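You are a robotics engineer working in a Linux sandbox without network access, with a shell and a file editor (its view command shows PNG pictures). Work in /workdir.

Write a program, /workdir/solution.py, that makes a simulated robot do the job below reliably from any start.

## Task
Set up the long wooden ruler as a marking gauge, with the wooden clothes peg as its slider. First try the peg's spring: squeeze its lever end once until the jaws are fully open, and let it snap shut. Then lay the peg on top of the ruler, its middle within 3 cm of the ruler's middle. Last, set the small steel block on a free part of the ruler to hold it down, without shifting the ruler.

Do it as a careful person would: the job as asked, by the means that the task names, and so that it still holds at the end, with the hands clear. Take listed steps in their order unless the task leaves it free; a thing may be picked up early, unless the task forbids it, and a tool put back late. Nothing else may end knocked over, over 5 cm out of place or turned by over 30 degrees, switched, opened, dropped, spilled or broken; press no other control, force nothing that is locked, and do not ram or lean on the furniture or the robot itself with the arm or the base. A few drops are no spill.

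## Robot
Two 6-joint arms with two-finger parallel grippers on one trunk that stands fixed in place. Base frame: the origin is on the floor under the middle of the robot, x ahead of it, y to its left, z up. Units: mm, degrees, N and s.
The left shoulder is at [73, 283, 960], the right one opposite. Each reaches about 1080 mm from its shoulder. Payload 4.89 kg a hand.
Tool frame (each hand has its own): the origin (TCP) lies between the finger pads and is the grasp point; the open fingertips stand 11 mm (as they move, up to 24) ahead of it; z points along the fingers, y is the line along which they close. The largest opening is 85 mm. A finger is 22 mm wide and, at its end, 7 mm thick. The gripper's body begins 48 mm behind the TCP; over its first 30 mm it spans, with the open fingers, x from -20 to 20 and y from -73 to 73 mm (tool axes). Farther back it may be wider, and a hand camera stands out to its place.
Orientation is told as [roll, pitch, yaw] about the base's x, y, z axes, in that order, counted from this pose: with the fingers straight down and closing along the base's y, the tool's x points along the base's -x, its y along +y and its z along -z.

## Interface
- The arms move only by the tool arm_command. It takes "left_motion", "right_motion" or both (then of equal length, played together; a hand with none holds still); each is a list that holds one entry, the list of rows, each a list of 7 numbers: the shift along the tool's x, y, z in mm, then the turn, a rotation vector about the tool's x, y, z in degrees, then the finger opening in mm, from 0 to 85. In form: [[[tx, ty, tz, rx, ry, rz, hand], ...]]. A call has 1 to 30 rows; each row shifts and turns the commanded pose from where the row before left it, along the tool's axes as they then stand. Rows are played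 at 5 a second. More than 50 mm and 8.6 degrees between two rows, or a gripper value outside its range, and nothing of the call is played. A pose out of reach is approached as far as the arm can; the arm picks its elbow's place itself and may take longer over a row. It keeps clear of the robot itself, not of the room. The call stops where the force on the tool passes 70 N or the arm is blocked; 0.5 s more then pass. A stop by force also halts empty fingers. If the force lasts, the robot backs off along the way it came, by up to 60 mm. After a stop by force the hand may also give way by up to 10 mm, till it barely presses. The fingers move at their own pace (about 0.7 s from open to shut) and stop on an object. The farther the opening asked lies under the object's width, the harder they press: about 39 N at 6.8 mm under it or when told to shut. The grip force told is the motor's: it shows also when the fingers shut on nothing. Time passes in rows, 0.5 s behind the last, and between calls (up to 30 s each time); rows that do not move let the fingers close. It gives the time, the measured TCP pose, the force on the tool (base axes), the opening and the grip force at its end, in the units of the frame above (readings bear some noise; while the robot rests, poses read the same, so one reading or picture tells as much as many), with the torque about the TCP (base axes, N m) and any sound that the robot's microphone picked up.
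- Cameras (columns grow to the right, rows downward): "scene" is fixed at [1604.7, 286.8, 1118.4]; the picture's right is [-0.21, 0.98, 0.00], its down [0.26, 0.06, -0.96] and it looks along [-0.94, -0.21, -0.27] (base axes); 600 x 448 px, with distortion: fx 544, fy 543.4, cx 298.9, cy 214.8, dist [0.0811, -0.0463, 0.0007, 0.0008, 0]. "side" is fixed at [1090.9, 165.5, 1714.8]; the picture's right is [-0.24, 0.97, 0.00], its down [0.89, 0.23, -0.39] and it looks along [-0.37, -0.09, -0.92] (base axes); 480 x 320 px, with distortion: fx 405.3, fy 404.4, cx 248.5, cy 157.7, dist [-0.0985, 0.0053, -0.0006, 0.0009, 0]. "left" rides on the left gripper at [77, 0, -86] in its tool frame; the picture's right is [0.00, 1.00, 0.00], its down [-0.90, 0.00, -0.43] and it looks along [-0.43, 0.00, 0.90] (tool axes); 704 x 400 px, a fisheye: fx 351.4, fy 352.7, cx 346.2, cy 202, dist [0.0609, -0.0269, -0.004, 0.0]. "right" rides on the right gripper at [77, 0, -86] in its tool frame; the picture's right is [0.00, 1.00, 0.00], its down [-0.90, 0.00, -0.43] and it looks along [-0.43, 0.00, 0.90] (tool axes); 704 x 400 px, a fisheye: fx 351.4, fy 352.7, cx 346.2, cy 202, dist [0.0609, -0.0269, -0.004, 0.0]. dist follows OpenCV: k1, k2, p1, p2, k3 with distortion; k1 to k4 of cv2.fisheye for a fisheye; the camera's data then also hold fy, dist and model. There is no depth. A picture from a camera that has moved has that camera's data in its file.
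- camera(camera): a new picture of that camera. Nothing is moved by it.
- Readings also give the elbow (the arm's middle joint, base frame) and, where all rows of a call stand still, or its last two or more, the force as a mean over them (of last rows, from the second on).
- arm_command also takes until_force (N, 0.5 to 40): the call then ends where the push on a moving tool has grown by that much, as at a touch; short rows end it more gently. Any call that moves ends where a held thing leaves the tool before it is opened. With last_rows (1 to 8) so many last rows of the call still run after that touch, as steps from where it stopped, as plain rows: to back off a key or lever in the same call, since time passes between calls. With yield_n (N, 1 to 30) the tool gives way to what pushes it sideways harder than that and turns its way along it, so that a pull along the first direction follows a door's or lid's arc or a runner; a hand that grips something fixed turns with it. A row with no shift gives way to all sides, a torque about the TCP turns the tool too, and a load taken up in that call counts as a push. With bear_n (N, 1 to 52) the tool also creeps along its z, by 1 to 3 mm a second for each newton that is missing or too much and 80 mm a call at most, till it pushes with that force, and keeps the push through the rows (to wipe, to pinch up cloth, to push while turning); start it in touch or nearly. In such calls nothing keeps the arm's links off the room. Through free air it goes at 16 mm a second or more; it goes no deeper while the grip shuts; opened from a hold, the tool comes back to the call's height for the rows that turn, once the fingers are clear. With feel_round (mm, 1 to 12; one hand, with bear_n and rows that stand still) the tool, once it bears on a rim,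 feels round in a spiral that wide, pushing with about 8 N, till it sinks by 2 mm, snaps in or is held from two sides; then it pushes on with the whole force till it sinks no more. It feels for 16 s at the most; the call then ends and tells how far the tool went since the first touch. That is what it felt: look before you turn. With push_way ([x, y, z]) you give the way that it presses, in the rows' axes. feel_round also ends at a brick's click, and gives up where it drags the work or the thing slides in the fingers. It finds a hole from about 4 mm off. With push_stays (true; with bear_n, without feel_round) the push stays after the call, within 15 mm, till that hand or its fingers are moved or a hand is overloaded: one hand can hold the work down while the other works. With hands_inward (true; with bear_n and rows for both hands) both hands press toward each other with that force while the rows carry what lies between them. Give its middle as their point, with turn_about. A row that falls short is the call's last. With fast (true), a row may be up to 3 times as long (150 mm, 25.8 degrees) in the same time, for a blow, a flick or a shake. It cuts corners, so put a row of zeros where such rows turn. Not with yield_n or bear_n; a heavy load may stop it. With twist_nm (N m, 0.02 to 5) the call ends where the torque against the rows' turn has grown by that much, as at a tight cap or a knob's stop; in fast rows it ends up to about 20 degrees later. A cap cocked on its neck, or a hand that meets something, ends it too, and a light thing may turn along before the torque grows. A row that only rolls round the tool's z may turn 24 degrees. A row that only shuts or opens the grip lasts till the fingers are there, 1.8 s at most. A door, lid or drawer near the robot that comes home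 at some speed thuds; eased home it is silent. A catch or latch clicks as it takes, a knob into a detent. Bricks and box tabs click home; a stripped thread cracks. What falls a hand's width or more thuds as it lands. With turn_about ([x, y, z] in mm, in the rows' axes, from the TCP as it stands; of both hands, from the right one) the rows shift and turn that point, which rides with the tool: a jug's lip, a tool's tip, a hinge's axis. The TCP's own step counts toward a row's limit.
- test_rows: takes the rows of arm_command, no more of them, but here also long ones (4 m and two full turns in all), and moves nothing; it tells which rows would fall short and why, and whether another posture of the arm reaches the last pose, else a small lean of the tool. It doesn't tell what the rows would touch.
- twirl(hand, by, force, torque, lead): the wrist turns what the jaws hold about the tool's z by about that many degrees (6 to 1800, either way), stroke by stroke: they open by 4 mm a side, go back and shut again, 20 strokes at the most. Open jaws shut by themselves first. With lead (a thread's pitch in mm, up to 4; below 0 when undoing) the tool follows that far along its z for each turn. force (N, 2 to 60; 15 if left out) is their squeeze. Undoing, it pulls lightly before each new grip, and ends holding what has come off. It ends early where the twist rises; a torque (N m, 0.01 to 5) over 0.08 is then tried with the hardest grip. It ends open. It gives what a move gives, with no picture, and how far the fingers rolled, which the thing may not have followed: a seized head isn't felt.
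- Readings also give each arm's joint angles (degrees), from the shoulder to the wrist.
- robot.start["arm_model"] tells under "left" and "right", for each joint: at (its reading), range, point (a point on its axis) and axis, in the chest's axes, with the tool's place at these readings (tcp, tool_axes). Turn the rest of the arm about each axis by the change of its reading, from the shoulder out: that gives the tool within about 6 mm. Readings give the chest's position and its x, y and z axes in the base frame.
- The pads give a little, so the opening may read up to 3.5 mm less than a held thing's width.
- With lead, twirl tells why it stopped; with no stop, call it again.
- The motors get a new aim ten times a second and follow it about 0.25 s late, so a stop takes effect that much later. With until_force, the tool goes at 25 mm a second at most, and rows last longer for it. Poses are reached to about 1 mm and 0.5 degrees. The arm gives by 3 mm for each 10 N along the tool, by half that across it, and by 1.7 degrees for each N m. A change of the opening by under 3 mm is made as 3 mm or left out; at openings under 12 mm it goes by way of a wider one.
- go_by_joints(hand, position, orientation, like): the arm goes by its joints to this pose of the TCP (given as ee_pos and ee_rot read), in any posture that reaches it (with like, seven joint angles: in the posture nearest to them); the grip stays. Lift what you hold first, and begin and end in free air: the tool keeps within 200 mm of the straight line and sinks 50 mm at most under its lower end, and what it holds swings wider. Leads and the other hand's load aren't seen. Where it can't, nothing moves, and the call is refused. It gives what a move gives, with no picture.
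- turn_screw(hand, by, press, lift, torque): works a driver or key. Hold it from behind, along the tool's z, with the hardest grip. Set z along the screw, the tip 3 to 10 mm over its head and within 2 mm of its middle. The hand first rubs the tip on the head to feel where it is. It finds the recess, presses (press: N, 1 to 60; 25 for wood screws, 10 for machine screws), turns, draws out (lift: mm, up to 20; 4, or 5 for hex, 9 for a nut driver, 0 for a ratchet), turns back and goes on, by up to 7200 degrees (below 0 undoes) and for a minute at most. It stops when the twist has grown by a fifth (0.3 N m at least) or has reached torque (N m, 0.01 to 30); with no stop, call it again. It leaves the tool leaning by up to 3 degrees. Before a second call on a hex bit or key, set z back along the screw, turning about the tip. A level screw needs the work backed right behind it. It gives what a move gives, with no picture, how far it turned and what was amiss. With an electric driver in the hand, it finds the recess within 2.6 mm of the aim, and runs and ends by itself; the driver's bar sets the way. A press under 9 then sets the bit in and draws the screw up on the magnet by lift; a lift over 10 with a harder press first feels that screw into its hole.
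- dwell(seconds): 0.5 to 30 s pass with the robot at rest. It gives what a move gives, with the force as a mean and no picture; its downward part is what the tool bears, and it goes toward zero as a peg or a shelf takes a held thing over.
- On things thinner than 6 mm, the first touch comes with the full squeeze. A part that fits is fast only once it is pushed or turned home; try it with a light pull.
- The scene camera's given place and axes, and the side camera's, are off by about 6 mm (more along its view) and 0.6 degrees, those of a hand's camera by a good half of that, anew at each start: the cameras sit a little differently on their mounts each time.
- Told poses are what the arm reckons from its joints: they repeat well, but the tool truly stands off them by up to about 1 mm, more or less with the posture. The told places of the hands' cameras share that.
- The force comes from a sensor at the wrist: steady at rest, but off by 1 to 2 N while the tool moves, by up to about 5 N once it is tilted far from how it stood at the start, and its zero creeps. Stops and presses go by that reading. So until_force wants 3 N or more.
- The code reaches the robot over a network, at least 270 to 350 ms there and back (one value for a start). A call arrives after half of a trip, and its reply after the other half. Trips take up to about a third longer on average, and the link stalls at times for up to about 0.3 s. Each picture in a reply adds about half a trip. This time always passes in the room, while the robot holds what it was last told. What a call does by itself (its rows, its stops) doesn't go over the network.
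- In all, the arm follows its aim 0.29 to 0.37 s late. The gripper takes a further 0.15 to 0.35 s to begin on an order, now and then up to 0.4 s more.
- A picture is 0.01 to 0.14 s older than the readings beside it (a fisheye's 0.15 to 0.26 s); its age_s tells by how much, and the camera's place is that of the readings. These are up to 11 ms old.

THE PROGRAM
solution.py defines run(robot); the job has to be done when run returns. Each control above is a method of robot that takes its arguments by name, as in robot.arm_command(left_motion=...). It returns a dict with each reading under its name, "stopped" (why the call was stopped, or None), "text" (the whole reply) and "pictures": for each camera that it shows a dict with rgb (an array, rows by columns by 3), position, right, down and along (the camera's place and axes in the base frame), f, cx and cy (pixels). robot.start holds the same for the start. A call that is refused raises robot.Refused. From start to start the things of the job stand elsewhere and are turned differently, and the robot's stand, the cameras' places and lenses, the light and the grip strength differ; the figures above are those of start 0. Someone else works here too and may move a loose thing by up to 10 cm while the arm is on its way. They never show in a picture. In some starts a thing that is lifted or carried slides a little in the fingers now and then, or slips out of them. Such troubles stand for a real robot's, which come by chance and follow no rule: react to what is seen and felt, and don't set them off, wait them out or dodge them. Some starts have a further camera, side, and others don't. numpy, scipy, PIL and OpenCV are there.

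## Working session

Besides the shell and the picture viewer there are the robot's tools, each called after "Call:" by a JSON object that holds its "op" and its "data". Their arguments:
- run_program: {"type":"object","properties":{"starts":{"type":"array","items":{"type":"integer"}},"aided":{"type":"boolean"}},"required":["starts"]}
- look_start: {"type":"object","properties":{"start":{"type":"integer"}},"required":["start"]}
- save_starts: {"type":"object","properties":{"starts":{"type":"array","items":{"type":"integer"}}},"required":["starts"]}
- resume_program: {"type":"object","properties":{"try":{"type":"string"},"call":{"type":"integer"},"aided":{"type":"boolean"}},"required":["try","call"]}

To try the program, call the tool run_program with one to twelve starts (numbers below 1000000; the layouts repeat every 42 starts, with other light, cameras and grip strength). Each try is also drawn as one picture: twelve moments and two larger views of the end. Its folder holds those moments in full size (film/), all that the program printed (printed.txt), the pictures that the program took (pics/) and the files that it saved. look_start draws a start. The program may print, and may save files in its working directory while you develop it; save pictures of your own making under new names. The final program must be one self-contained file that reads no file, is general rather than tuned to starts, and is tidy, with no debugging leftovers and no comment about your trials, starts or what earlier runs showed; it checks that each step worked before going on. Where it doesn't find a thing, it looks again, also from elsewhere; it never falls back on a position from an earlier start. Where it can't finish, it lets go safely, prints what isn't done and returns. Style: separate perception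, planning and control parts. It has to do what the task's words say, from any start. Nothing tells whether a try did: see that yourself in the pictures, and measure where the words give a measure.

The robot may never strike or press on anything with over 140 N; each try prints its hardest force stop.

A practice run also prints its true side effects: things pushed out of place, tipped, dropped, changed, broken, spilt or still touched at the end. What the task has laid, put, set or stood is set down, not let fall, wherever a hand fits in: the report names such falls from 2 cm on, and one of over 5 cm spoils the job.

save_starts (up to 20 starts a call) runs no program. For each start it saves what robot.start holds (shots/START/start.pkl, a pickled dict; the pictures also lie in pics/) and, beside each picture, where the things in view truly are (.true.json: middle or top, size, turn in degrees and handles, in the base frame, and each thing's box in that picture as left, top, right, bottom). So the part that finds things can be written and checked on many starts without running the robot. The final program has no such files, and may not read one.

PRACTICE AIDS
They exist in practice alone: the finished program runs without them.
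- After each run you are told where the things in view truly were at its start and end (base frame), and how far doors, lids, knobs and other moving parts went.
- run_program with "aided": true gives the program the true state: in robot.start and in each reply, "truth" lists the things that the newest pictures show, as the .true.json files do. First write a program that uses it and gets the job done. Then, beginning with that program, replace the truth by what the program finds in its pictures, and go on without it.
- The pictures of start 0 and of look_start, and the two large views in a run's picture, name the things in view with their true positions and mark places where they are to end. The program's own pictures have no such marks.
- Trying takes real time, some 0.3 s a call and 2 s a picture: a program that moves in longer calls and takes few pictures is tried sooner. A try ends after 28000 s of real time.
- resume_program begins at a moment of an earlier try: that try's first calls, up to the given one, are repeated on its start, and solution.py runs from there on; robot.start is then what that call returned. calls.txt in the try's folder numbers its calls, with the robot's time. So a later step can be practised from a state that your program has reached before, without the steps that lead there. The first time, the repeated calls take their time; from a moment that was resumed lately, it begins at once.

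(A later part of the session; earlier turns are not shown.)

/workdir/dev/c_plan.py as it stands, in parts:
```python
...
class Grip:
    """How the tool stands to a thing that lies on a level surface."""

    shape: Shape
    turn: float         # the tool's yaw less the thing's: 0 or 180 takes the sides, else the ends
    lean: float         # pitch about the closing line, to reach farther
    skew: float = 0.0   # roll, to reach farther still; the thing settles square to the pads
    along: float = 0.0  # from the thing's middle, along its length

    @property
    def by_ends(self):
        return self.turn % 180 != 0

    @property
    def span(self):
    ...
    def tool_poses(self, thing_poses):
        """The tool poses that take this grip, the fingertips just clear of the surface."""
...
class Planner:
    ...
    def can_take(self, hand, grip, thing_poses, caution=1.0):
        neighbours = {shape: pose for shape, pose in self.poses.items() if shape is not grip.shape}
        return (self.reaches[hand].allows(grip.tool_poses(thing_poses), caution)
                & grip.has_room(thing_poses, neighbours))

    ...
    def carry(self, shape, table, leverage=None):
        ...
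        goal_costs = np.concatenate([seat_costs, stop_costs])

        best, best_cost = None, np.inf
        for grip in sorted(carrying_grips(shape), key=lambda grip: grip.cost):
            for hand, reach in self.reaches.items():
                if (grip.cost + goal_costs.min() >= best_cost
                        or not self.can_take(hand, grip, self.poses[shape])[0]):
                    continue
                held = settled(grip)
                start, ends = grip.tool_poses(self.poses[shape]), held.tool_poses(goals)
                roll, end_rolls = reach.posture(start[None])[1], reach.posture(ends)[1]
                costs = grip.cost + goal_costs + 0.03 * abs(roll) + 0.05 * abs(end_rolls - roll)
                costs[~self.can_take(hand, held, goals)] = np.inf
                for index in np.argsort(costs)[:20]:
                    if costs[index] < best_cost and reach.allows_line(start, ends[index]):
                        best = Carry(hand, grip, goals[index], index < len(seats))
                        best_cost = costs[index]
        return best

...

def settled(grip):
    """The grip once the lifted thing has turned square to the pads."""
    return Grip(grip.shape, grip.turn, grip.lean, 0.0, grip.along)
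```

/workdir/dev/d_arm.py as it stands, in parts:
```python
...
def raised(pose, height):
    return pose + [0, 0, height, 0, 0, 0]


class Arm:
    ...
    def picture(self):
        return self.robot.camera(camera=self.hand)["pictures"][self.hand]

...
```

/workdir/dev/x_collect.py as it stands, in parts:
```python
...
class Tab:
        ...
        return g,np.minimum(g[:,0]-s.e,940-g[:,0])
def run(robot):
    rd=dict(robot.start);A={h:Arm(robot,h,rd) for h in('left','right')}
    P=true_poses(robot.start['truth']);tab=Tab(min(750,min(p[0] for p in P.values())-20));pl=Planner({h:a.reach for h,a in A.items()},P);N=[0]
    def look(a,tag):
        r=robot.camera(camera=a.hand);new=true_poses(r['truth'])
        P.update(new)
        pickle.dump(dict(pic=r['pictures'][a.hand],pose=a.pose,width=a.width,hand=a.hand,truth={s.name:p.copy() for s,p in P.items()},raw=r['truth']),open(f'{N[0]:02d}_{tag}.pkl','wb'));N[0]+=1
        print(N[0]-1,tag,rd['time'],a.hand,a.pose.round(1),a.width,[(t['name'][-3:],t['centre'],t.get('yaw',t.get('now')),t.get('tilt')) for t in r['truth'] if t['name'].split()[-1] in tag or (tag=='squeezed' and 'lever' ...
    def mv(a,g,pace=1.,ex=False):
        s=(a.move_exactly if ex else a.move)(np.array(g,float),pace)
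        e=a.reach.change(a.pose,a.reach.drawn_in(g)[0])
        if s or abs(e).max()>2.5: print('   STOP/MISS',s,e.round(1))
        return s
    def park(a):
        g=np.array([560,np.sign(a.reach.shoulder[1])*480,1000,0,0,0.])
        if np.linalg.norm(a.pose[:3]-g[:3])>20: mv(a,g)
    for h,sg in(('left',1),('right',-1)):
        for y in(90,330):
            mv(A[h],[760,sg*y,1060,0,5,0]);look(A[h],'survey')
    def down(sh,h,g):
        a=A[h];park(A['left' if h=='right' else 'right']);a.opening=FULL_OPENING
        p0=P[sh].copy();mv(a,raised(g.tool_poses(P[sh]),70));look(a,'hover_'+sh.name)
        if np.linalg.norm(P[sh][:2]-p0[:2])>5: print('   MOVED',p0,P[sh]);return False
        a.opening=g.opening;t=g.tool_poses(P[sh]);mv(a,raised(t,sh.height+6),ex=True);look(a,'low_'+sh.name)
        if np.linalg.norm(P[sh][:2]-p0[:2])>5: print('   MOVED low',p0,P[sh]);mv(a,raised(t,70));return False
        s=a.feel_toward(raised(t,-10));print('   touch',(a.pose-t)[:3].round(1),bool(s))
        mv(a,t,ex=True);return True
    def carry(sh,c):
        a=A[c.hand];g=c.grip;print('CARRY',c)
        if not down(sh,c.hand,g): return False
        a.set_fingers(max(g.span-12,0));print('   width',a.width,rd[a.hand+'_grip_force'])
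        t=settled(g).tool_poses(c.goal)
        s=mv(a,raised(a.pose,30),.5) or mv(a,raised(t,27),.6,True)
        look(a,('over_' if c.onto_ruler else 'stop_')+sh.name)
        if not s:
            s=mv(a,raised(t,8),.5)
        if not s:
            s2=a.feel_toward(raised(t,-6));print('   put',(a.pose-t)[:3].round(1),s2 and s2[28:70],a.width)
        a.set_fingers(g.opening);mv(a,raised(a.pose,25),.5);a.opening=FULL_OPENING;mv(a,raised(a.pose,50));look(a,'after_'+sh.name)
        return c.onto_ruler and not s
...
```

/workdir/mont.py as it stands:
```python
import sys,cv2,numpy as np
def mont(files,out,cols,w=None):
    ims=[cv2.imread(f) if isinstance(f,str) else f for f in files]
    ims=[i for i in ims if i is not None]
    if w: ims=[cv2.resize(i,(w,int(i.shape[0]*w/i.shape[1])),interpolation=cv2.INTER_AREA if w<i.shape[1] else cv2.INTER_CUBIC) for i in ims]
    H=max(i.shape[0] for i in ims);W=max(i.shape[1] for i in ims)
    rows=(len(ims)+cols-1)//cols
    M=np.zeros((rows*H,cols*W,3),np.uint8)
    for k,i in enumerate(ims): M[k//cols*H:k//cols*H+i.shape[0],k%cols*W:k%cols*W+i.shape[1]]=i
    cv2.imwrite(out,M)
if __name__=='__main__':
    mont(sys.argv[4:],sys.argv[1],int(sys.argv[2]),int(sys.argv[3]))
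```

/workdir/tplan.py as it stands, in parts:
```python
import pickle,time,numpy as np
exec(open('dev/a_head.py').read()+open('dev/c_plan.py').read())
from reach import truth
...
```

Call:
{"op": "run_program", "data": {"starts": [9,10,18], "aided": true}}

```text
start 9: the program ran to its end; ended at 227 s after 105 calls; force stops 0; side effects: none; picture: runs/007_start9/film.png
truly, at the start (base frame, mm): clothes peg lever middle [1052.0, -267.0, 764.0], turned to -0.0 degrees (shut 0.0, open 14.0); clothes peg middle [1046.0, -263.0, 764.0], turned -90.0 degrees; ruler middle [1026.0, 50.0, 761.0], turned -88.0 degrees; steel block middle [779.0, 92.0, 767.0], turned 152.0 degrees
truly, at the end (base frame, mm): clothes peg lever middle [1017.0, 47.0, 767.0], turned to -0.0 degrees (shut 0.0, open 14.0); clothes peg middle [1023.0, 50.0, 767.0], turned -88.0 degrees; ruler middle [1026.0, 50.0, 761.0], turned -88.0 degrees; steel block middle [1023.0, 139.0, 770.0], turned -178.0 degrees
truly, parts that move: clothes peg lever turns from 0 (shut) to 14 (open) degrees: -0 at the start, -0 to 14 on the way, -0 at the end; dial turns from 0 (shut) to 355 (open) degrees: 0 at the start, 0 to 0 on the way, 0 at the end
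02 -1.850e+01  7.974e+02  2.000e-01  3.910e+01 -1.749e+02] 85.3 [('peg', [971.0, -18.0, 764.0], -85.0, 180)]
   touch [-0.3 -0.1 -6.2] True
   width 72.0 24.9
18 over_peg 132.5 left [ 1.0237e+03  5.0100e+01  8.1210e+02  4.0000e-01  3.9200e+01 -1.7800e+02] 72.0 [('peg', [1023.0, 50.0, 795.0], -88.0, 179)]
   put [-0.2  0.6  0. ] : the force on the tool changed by as much 72.0
19 after_peg 142.4 left [ 1.0244e+03  5.0200e+01  8.5970e+02 -2.0000e-01  3.9200e+01 -1.7820e+02] 84.8 [('peg', [1023.0, 50.0, 767.0], -88.0, 180)]
CARRY Carry(hand='left', grip=Grip(shape=Shape(name='block', length=50.0, width=25.0, height=15.0), turn=90, lean=24, skew=0, along=0.0), goal=array([1022.89029087,  139.05041832,  763.        ,   92.        ]), onto_ruler=np.True_)
20 hover_block 155.6 left [778.6  92.2 856.9   0.   23.9 -28.2] 84.8 [('ock', [779.0, 92.0, 767.0], 152.0, 0)]
21 low_block 158.0 left [779.7  91.6 807.5   0.   24.  -28.2] 68.0 [('ock', [779.0, 92.0, 767.0], 152.0, 0)]
   touch [ 0.7 -0.4 -7.1] True
   width 50.0 24.7
   STOP/MISS stopped in row 24 (left hand): the held thing left the tool; the commanded pose is now the measured one [158.7  29.9  -0.3   0.2   0.3 -97.7]
22 over_block 174.2 left [ 8.637e+02  1.091e+02  8.174e+02 -2.000e-01  2.370e+01 -8.030e+01] 37.9 [('ock', [840.0, 106.0, 767.0], 113.0, 0)]
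23 after_block 180.0 left [ 8.506e+02  1.142e+02  8.928e+02 -2.000e-01  2.370e+01 -8.030e+01] 84.8 [('ock', [840.0, 106.0, 767.0], 113.0, 0)]
CARRY Carry(hand='left', grip=Grip(shape=Shape(name='block', length=50.0, width=25.0, height=15.0), turn=90, lean=-24, skew=0, along=0.0), goal=array([1022.89029087,  139.05041832,  763.        ,  -88.        ]), onto_ruler=np.True_)
24 hover_block 186.6 left [ 8.396e+02  1.068e+02  8.566e+02  1.000e-01 -2.370e+01 -6.700e+01] 84.8 [('ock', [840.0, 106.0, 767.0], 113.0, 0)]
25 low_block 188.9 left [ 8.396e+02  1.058e+02  8.080e+02 -2.000e-01 -2.420e+01 -6.690e+01] 68.0 [('ock', [840.0, 106.0, 767.0], 113.0, 0)]
   touch [ 0.2 -0.3 -7. ] True
   width 50.0 24.9
26 over_block 205.8 left [ 1.0222e+03  1.3850e+02  8.1770e+02  4.0000e-01 -2.4000e+01  1.6000e+00] 50.0 [('ock', [1023.0, 139.0, 797.0], -178.0, 3)]
   put [ 0.2 -0.2  1.8] : the force on the tool changed by as much 50.0
27 after_block 215.7 left [ 1.0225e+03  1.3830e+02  8.6660e+02 -3.0000e-01 -2.3900e+01  1.9000e+00] 85.3 [('ock', [1023.0, 139.0, 770.0], -178.0, 0)]
28 final 226.4 left [7.6030e+02 1.9950e+02 1.0584e+03 0.0000e+00 5.2000e+00 2.0000e-01] 85.3 []

start 10: the program ran to its end; ended at 180 s after 78 calls; force stops 0; side effects: none; picture: runs/007_start10/film.png
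truly, at the start (base frame, mm): clothes peg lever middle [770.0, -61.0, 764.0], turned to -0.0 degrees (shut 0.0, open 14.0); clothes peg middle [764.0, -57.0, 764.0], turned -90.0 degrees; ruler middle [842.0, 435.0, 761.0], turned 96.0 degrees; steel block middle [1044.0, -50.0, 767.0], turned 15.0 degrees
truly, at the end (base frame, mm): clothes peg lever middle [846.0, 432.0, 767.0], turned to -0.0 degrees (shut 0.0, open 14.0); clothes peg middle [839.0, 435.0, 767.0], turned -84.0 degrees; ruler middle [842.0, 435.0, 761.0], turned 96.0 degrees; steel block middle [852.0, 347.0, 770.0], turned 6.0 degrees; tissue scrap middle [1055.0, 109.0, 780.0], its own corners [[1028.0, 96.0, 793.0], [1080.0, 113.0, 801.0], [1079.0, 127.0, 768.0], [1029.0, 111.0, 761.0]], 41% lying open; wheel on a stick middle [1057.0, 108.0, 776.0], turned 17.0 degrees; wheel middle [1056.0, 153.0, 761.0], turned -70.0 degrees; tissue scrap middle [1064.0, 146.0, 762.0], its own corners [[1053.0, 182.0, 762.0], [1024.0, 149.0, 761.0], [1081.0, 112.0, 760.0], [1100.0, 142.0, 761.0]], 100% lying open; rudder middle [1055.0, 297.0, 761.0], turned -88.0 degrees; tissue square middle [1061.0, 289.0, 761.0], its own corners [[1024.0, 332.0, 760.0], [1025.0, 247.0, 760.0], [1099.0, 250.0, 760.0], [1096.0, 327.0, 760.0]], 100% lying open; cocktail stick middle [1067.0, 79.0, 769.0], turned 17.0 degrees
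truly, parts that move: clothes peg lever turns from 0 (shut) to 14 (open) degrees: -0 at the start, -0 to 14 on the way, -0 at the end; water mister trigger turns from 0 (shut) to 20 (open) degrees: -0 at the start, -0 to -0 on the way, -0 at the end
e+02 -1.000e-01  4.000e-01 -8.890e+01] 85.2 [('peg', [764.0, -57.0, 764.0], -89.0, 0)]
9 low_peg 53.3 left [ 7.668e+02 -6.190e+01  8.015e+02  2.000e-01 -2.000e-01 -8.880e+01] 30.0 [('peg', [764.0, -57.0, 764.0], -89.0, 0)]
   touch [-0.2  0.  -2.3] True
   width 11.2 24.5
10 over_peg 72.9 left [ 8.431e+02  4.300e+02  8.167e+02  1.000e-01 -1.000e-01 -8.400e+01] 11.2 [('peg', [840.0, 434.0, 795.0], -84.0, 0)]
   put [ 0.2  0.2 -0.2] : the force on the tool changed by as much 11.2
11 after_peg 83.8 left [ 8.423e+02  4.298e+02  8.643e+02  2.000e-01  2.000e-01 -8.360e+01] 85.2 [('peg', [839.0, 435.0, 767.0], -84.0, 0)]
CARRY Carry(hand='right', grip=Grip(shape=Shape(name='block', length=50.0, width=25.0, height=15.0), turn=270, lean=-39, skew=0, along=0.0), goal=array([847., 180., 760., 120.]), onto_ruler=np.False_)
12 hover_block 97.3 right [ 1.0394e+03 -5.0800e+01  8.5700e+02  1.0000e-01 -3.8900e+01  1.5100e+01] 84.8 [('ock', [1044.0, -50.0, 767.0], 15.0, 0)]
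13 low_block 101.2 right [ 1.0402e+03 -5.0500e+01  8.0760e+02  6.0000e-01 -3.9000e+01  1.4900e+01] 68.0 [('ock', [1044.0, -50.0, 767.0], 15.0, 0)]
   touch [ 0.2  0.5 -6.8] False
   width 50.0 25.0
14 stop_block 118.2 right [843.7 177.6 813.4   0.  -39.2  30.1] 50.0 [('ock', [848.0, 180.0, 795.0], 30.0, 1)]
   put [ 0.7  0.5 -0.1] ): the force on the tool changed by as muc 50.0
15 after_block 128.5 right [ 8.436e+02  1.784e+02  8.612e+02 -3.000e-01 -3.880e+01  3.020e+01] 85.2 [('ock', [848.0, 180.0, 767.0], 30.0, 0)]
CARRY Carry(hand='left', grip=Grip(shape=Shape(name='block', length=50.0, width=25.0, height=15.0), turn=180, lean=0, skew=0, along=0.0), goal=array([851.27025463, 346.79941885, 763.        ,  96.        ]), onto_ruler=np.True_)
16 hover_block 141.9 left [ 8.484e+02  1.800e+02  8.567e+02 -1.000e-01  2.000e-01 -5.990e+01] 85.2 [('ock', [848.0, 180.0, 767.0], 30.0, 0)]
17 low_block 144.8 left [ 8.479e+02  1.804e+02  8.079e+02  1.000e-01 -1.000e-01 -5.990e+01] 43.6 [('ock', [848.0, 180.0, 767.0], 30.0, 0)]
   touch [ 0.   0.1 -4.3] True
   width 24.8 24.5
18 over_block 158.6 left [ 8.513e+02  3.466e+02  8.169e+02  1.000e-01 -2.000e-01 -8.400e+01] 24.8 [('ock', [851.0, 347.0, 798.0], 6.0, 1)]
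   put [ 0.4 -0.1 -0.5] : the force on the tool changed by as much 24.8
19 after_block 169.6 left [ 8.514e+02  3.466e+02  8.643e+02 -1.000e-01  4.000e-01 -8.390e+01] 85.2 [('ock', [852.0, 347.0, 770.0], 6.0, 0)]
20 final 179.6 left [7.6090e+02 2.0050e+02 1.0583e+03 4.0000e-01 5.2000e+00 0.0000e+00] 85.2 []

start 18: the program ran to its end; ended at 228 s after 101 calls; force stops 0; side effects: none; picture: runs/007_start18/film.png
truly, at the start (base frame, mm): clothes peg lever middle [894.0, -345.0, 764.0], turned to -0.0 degrees (shut 0.0, open 14.0); clothes peg middle [888.0, -341.0, 764.0], turned -90.0 degrees; ruler middle [919.0, 274.0, 761.0], turned 108.0 degrees; steel block middle [1059.0, -136.0, 767.0], turned -24.0 degrees
truly, at the end (base frame, mm): clothes peg lever middle [923.0, 272.0, 767.0], turned to -0.0 degrees (shut 0.0, open 14.0); clothes peg middle [915.0, 274.0, 767.0], turned -72.0 degrees; ruler middle [919.0, 274.0, 761.0], turned 108.0 degrees; steel block middle [891.0, 360.0, 770.0], turned 18.0 degrees; paste glass middle [1057.0, 299.0, 788.0], turned -90.0 degrees; rudder middle [1055.0, 197.0, 761.0], turned -88.0 degrees; tissue square middle [1061.0, 189.0, 761.0], its own corners [[1024.0, 232.0, 760.0], [1025.0, 147.0, 760.0], [1099.0, 150.0, 760.0], [1096.0, 227.0, 760.0]], 100% lying open; wheel middle [1056.0, 53.0, 761.0], turned -70.0 degrees; tissue scrap middle [1055.0, 9.0, 780.0], its own corners [[1028.0, -4.0, 793.0], [1080.0, 13.0, 801.0], [1079.0, 27.0, 768.0], [1029.0, 11.0, 761.0]], 41% lying open
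truly, parts that move: clothes peg lever turns from 0 (shut) to 14 (open) degrees: -0 at the start, -0 to 14 on the way, -0 at the end; dial turns from 0 (shut) to 355 (open) degrees: 0 at the start, 0 to 0 on the way, 0 at the end; water mister trigger turns from 0 (shut) to 20 (open) degrees: -0 at the start, -0 to -0 on the way, -0 at the end
.539e+02  3.680e+01  8.567e+02 -2.000e-01 -1.000e-01 -4.000e+01] 85.1 [('peg', [848.0, 38.0, 764.0], -40.0, 0)]
15 low_peg 102.2 left [ 8.539e+02  3.700e+01  8.016e+02  1.000e-01 -1.000e-01 -3.990e+01] 30.0 [('peg', [848.0, 38.0, 764.0], -40.0, 0)]
   touch [ 0.  -0.1 -3. ] True
   width 11.2 32.2
16 over_peg 115.6 left [ 9.206e+02  2.695e+02  8.162e+02 -3.000e-01  3.000e-01 -7.180e+01] 11.2 [('peg', [916.0, 274.0, 795.0], -72.0, 1)]
   put [-0.5  0.3 -0.9] : the force on the tool changed by as much 11.2
17 after_peg 125.6 left [ 9.200e+02  2.696e+02  8.634e+02  2.000e-01  0.000e+00 -7.230e+01] 85.1 [('peg', [915.0, 274.0, 767.0], -72.0, 0)]
CARRY Carry(hand='right', grip=Grip(shape=Shape(name='block', length=50.0, width=25.0, height=15.0), turn=90, lean=39, skew=-10, along=0.0), goal=array([850., 120., 760.,  80.]), onto_ruler=np.False_)
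18 hover_block 142.3 right [1054.2 -136.5  859.7  -10.1   39.1  155.9] 85.1 [('ock', [1059.0, -136.0, 767.0], -24.0, 0)]
19 low_block 144.6 right [1054.  -137.3  810.3  -10.2   39.1  155.9] 68.4 [('ock', [1059.0, -136.0, 767.0], -24.0, 0)]
   touch [ 0.2  0.5 -4.6] True
   width 51.1 31.5
20 stop_block 160.1 right [ 8.454e+02  1.208e+02  8.129e+02 -3.000e-01  3.900e+01  1.695e+02] 51.1 [('ock', [849.0, 120.0, 790.0], -16.0, 8)]
   put [-0.2 -0.1  7.1] ): the force on the tool changed by as muc 51.1
21 after_block 169.1 right [8.456e+02 1.207e+02 8.685e+02 4.000e-01 3.890e+01 1.705e+02] 85.1 [('ock', [850.0, 120.0, 767.0], -14.0, 0)]
CARRY Carry(hand='left', grip=Grip(shape=Shape(name='block', length=50.0, width=25.0, height=15.0), turn=0, lean=0, skew=0, along=0.0), goal=array([891.11552149, 359.81960045, 763.        , 108.        ]), onto_ruler=np.True_)
22 hover_block 186.0 left [ 8.498e+02  1.201e+02  8.569e+02 -1.000e-01  2.000e-01  7.570e+01] 85.1 [('ock', [850.0, 120.0, 767.0], -14.0, 0)]
23 low_block 188.8 left [ 8.503e+02  1.201e+02  8.086e+02  2.000e-01 -2.000e-01  7.640e+01] 43.1 [('ock', [850.0, 120.0, 767.0], -14.0, 0)]
   touch [ 0.6  0.  -5.4] True
   width 25.3 31.8
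24 over_block 206.3 left [8.913e+02 3.597e+02 8.170e+02 3.000e-01 0.000e+00 1.082e+02] 25.3 [('ock', [891.0, 360.0, 797.0], 18.0, 0)]
   put [-0.2 -0.3  0.5] : the force on the tool changed by as much 25.3
25 after_block 216.5 left [ 8.911e+02  3.604e+02  8.658e+02 -1.000e-01  0.000e+00  1.081e+02] 84.7 [('ock', [891.0, 360.0, 770.0], 18.0, 0)]
26 final 227.5 left [ 7.5930e+02  1.9870e+02  1.0584e+03  2.0000e-01  5.0000e+00 -3.0000e-01] 84.7 []
```

```bash
cd /workdir; sed -n 5,40p runs/007_start9/printed.txt | sed -E 's/\[ ?[-0-9.e+ ]{30,}\]//; s/shape=Shape\([^)]*\), //' | cut -c1-170
```

```text
CARRY Carry(hand='right', grip=Grip(turn=270, lean=-24, skew=0, along=0.0), goal=array([ 850., -120.,  760.,  100.]), onto_ruler=np.False_)
4 hover_peg 22.8 right  85.3 [('peg', [1046.0, -263.0, 764.0], -90.0, 0)]
5 low_peg 25.3 right  85.3 [('peg', [1046.0, -263.0, 764.0], -90.0, 0)]
   touch [ 0.3 -0.4 -5.9] True
   width 72.0 24.5
6 stop_peg 42.6 right  72.0 [('peg', [847.0, -121.0, 791.0], -80.0, 0)]
   put [ 0.3 -0.4 -0.1] ): the force on the tool changed by as muc 72.0
7 after_peg 52.4 right  85.3 [('peg', [847.0, -121.0, 764.0], -80.0, 0)]
8 hover_peg 58.5 right  85.3 [('peg', [847.0, -121.0, 764.0], -80.0, 0)]
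9 low_peg 61.0 right  30.0 [('peg', [847.0, -121.0, 764.0], -80.0, 0)]
   touch [ 0.  -0.1 -1.5] True
10 squeezed 68.2 right  5.2 [('ver', [854.0, -124.0, 765.0], 14.0, None)]
   gf 24.6
11 shut_peg 70.7 right  30.0 [('peg', [847.0, -121.0, 764.0], -80.0, 0)]
CARRY Carry(hand='left', grip=Grip(turn=90, lean=39, skew=0, along=0.0), goal=array([1026.,   50.,  763.,   92.]), onto_ruler=np.True_)
12 hover_peg 91.6 left  85.3 [('peg', [847.0, -121.0, 764.0], -80.0, 0)]
13 low_peg 94.1 left  85.3 [('peg', [847.0, -121.0, 764.0], -80.0, 0)]
   touch [-0.  -0.6 -5.9] True
   width 72.0 24.3
   STOP/MISS stopped in row 13 (left hand): the held thing left the tool; the commanded pose is now the measured one [25.9 25.5 -0.7  0.2  0.4 -1. ]
14 over_peg 107.3 left  60.3 [('peg', [971.0, -18.0, 764.0], -85.0, 180)]
15 after_peg 113.2 left  85.3 [('peg', [971.0, -18.0, 764.0], -85.0, 180)]
CARRY Carry(hand='left', grip=Grip(turn=90, lean=39, skew=0, along=0.0), goal=array([1026.,   50.,  763.,   92.]), onto_ruler=np.True_)
16 hover_peg 116.2 left  85.3 [('peg', [971.0, -18.0, 764.0], -85.0, 180)]
17 low_peg 120.4 left  85.3 [('peg', [971.0, -18.0, 764.0], -85.0, 180)]
   touch [-0.3 -0.1 -6.2] True
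   width 72.0 24.9
18 over_peg 132.5 left  72.0 [('peg', [1023.0, 50.0, 795.0], -88.0, 179)]
   put [-0.2  0.6  0. ] : the force on the tool changed by as much 72.0
19 after_peg 142.4 left  84.8 [('peg', [1023.0, 50.0, 767.0], -88.0, 180)]
CARRY Carry(hand='left', grip=Grip(turn=90, lean=24, skew=0, along=0.0), goal=array([1022.89029087,  139.05041832,  763.        ,   92.        ]), onto_ruler=np.True_)
20 hover_block 155.6 left  84.8 [('ock', [779.0, 92.0, 767.0], 152.0, 0)]
21 low_block 158.0 left  68.0 [('ock', [779.0, 92.0, 767.0], 152.0, 0)]
   touch [ 0.7 -0.4 -7.1] True
   width 50.0 24.7
   STOP/MISS stopped in row 24 (left hand): the held thing left the tool; the commanded pose is now the measured one 
```

```bash
cd /workdir; cat > dev/b_view.py <<'E'

# ======================================================================================
# Perception
# ======================================================================================

def fisheye_pixels(picture, rays):
    """Where rays, given in the camera's axes, fall in the picture."""
    off_axis = np.maximum(np.hypot(rays[..., 0], rays[..., 1]), 1e-9)
    angle = np.minimum(np.arctan2(off_axis, rays[..., 2]), 1.4)
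    bent = angle * np.polyval([*picture["dist"][::-1], 1.0], angle ** 2) / off_axis
    focal, centre = [picture["f"], picture["fy"]], [picture["cx"], picture["cy"]]
    return rays[..., :2] * bent[..., None] * focal + centre


def sample(image, pixels):
    """The image's values at pixels of any layout; zero outside the picture."""
    grid = pixels.reshape(-1, pixels.shape[-2], 2).astype(np.float32)
    values = cv2.remap(image, grid, None, cv2.INTER_LINEAR)
    return values.reshape(pixels.shape[:-1] + image.shape[2:])

E
cat > t2.py <<'E'
import pickle,glob,sys
exec(open('dev/a_head.py').read()+open('dev/b_view.py').read())
from mont import mont
ims=[]
for k in (10,18):
  for f in sorted(glob.glob(f'runs/007_start{k}/*survey.pkl')):
    d=pickle.load(open(f,'rb'));p=d['pic']
    X,Y=np.mgrid[560:1200:1.6,-600:750:1.6];P=np.stack([X,Y,0*X+763],-1)
    px=fisheye_pixels(p,(P-p['position'])@np.array([p['right'],p['down'],p['along']]).T)
    ims.append(sample(p['rgb'],px)[:,:,::-1].copy())
mont(ims[:4]+ims[6:],'v/a.png',2)
E
python3 t2.py
```

```text
(no output)
```

View /workdir/v/a.png

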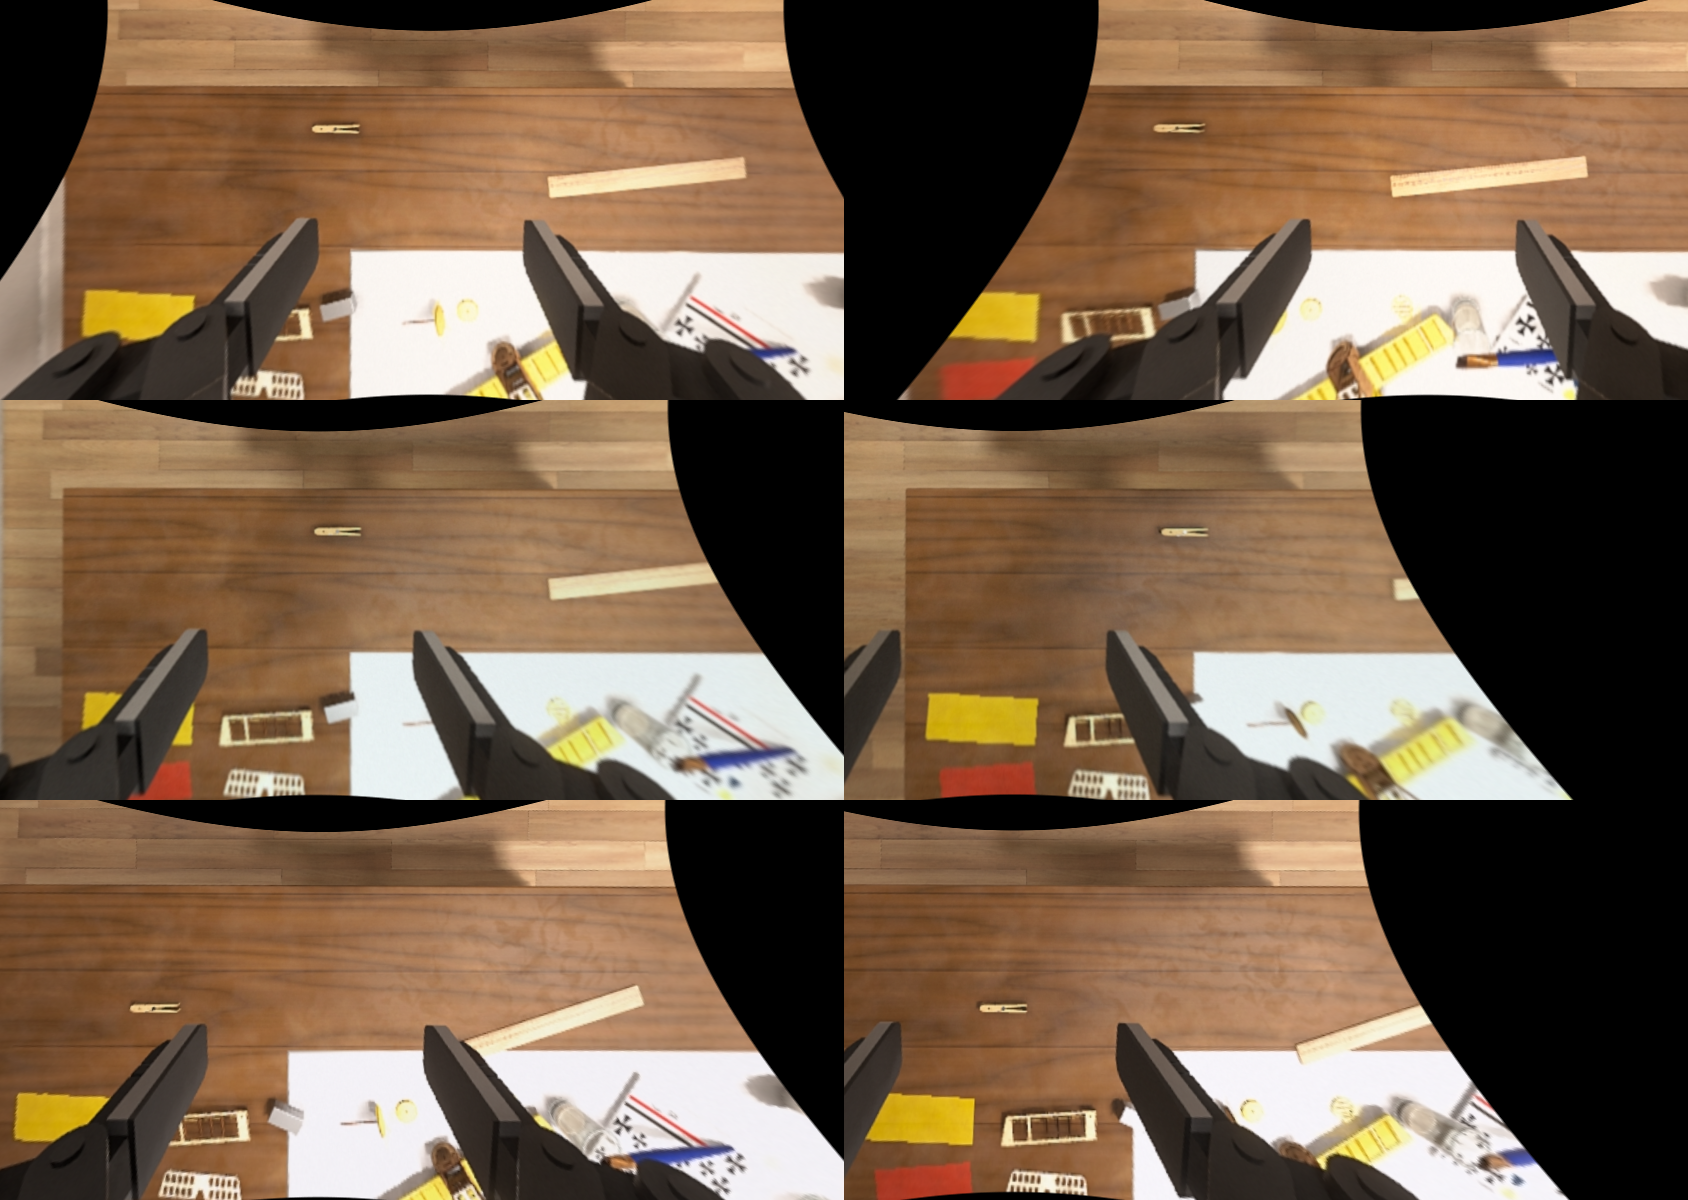

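```bash
cd /workdir; python3 - <<'E'
import re
s=open('dev/c_plan.py').read()
s=s[:s.index('\ndef settled(grip)')]
s=s.replace("                held = settled(grip)\n","").replace("held.tool_poses(goals)","grip.tool_poses(goals)").replace("self.can_take(hand, held, goals)","self.can_take(hand, grip, goals)").replace("; the thing settles square to the pads","")
open('dev/c_plan.py','w').write(s)
s=open('dev/x_collect.py').read()
s=s.replace("settled(g)","g").replace("def run(robot):\n","def run(robot):\n    np.set_printoptions(suppress=True);log=open('log.txt','w')\n    def print(*a): log.write(' '.join(map(str,a))+'\\n');log.flush()\n")
s=s.replace("""        for y in(90,330):
            mv(A[h],[760,sg*y,1060,0,5,0]);look(A[h],'survey')
""","""        park(A['left' if h=='right' else 'right'])
        for y in(330,90):
            mv(A[h],[760,sg*y,1060,0,5,0]);look(A[h],'survey')
        mv(A[h],[920,sg*150,990,0,25,sg*140]);look(A[h],'far')
""")
s=s.replace("raised(t,-10)","raised(t,-14)").replace("raised(a.pose,30),.5) or mv(a,raised(t,27)","raised(a.pose,26),.5) or mv(a,raised(t,23)")
open('dev/x_collect.py','w').write(s)
E
cat dev/a_head.py dev/c_plan.py dev/d_arm.py dev/x_collect.py > solution.py
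```

```text
(no output)
```

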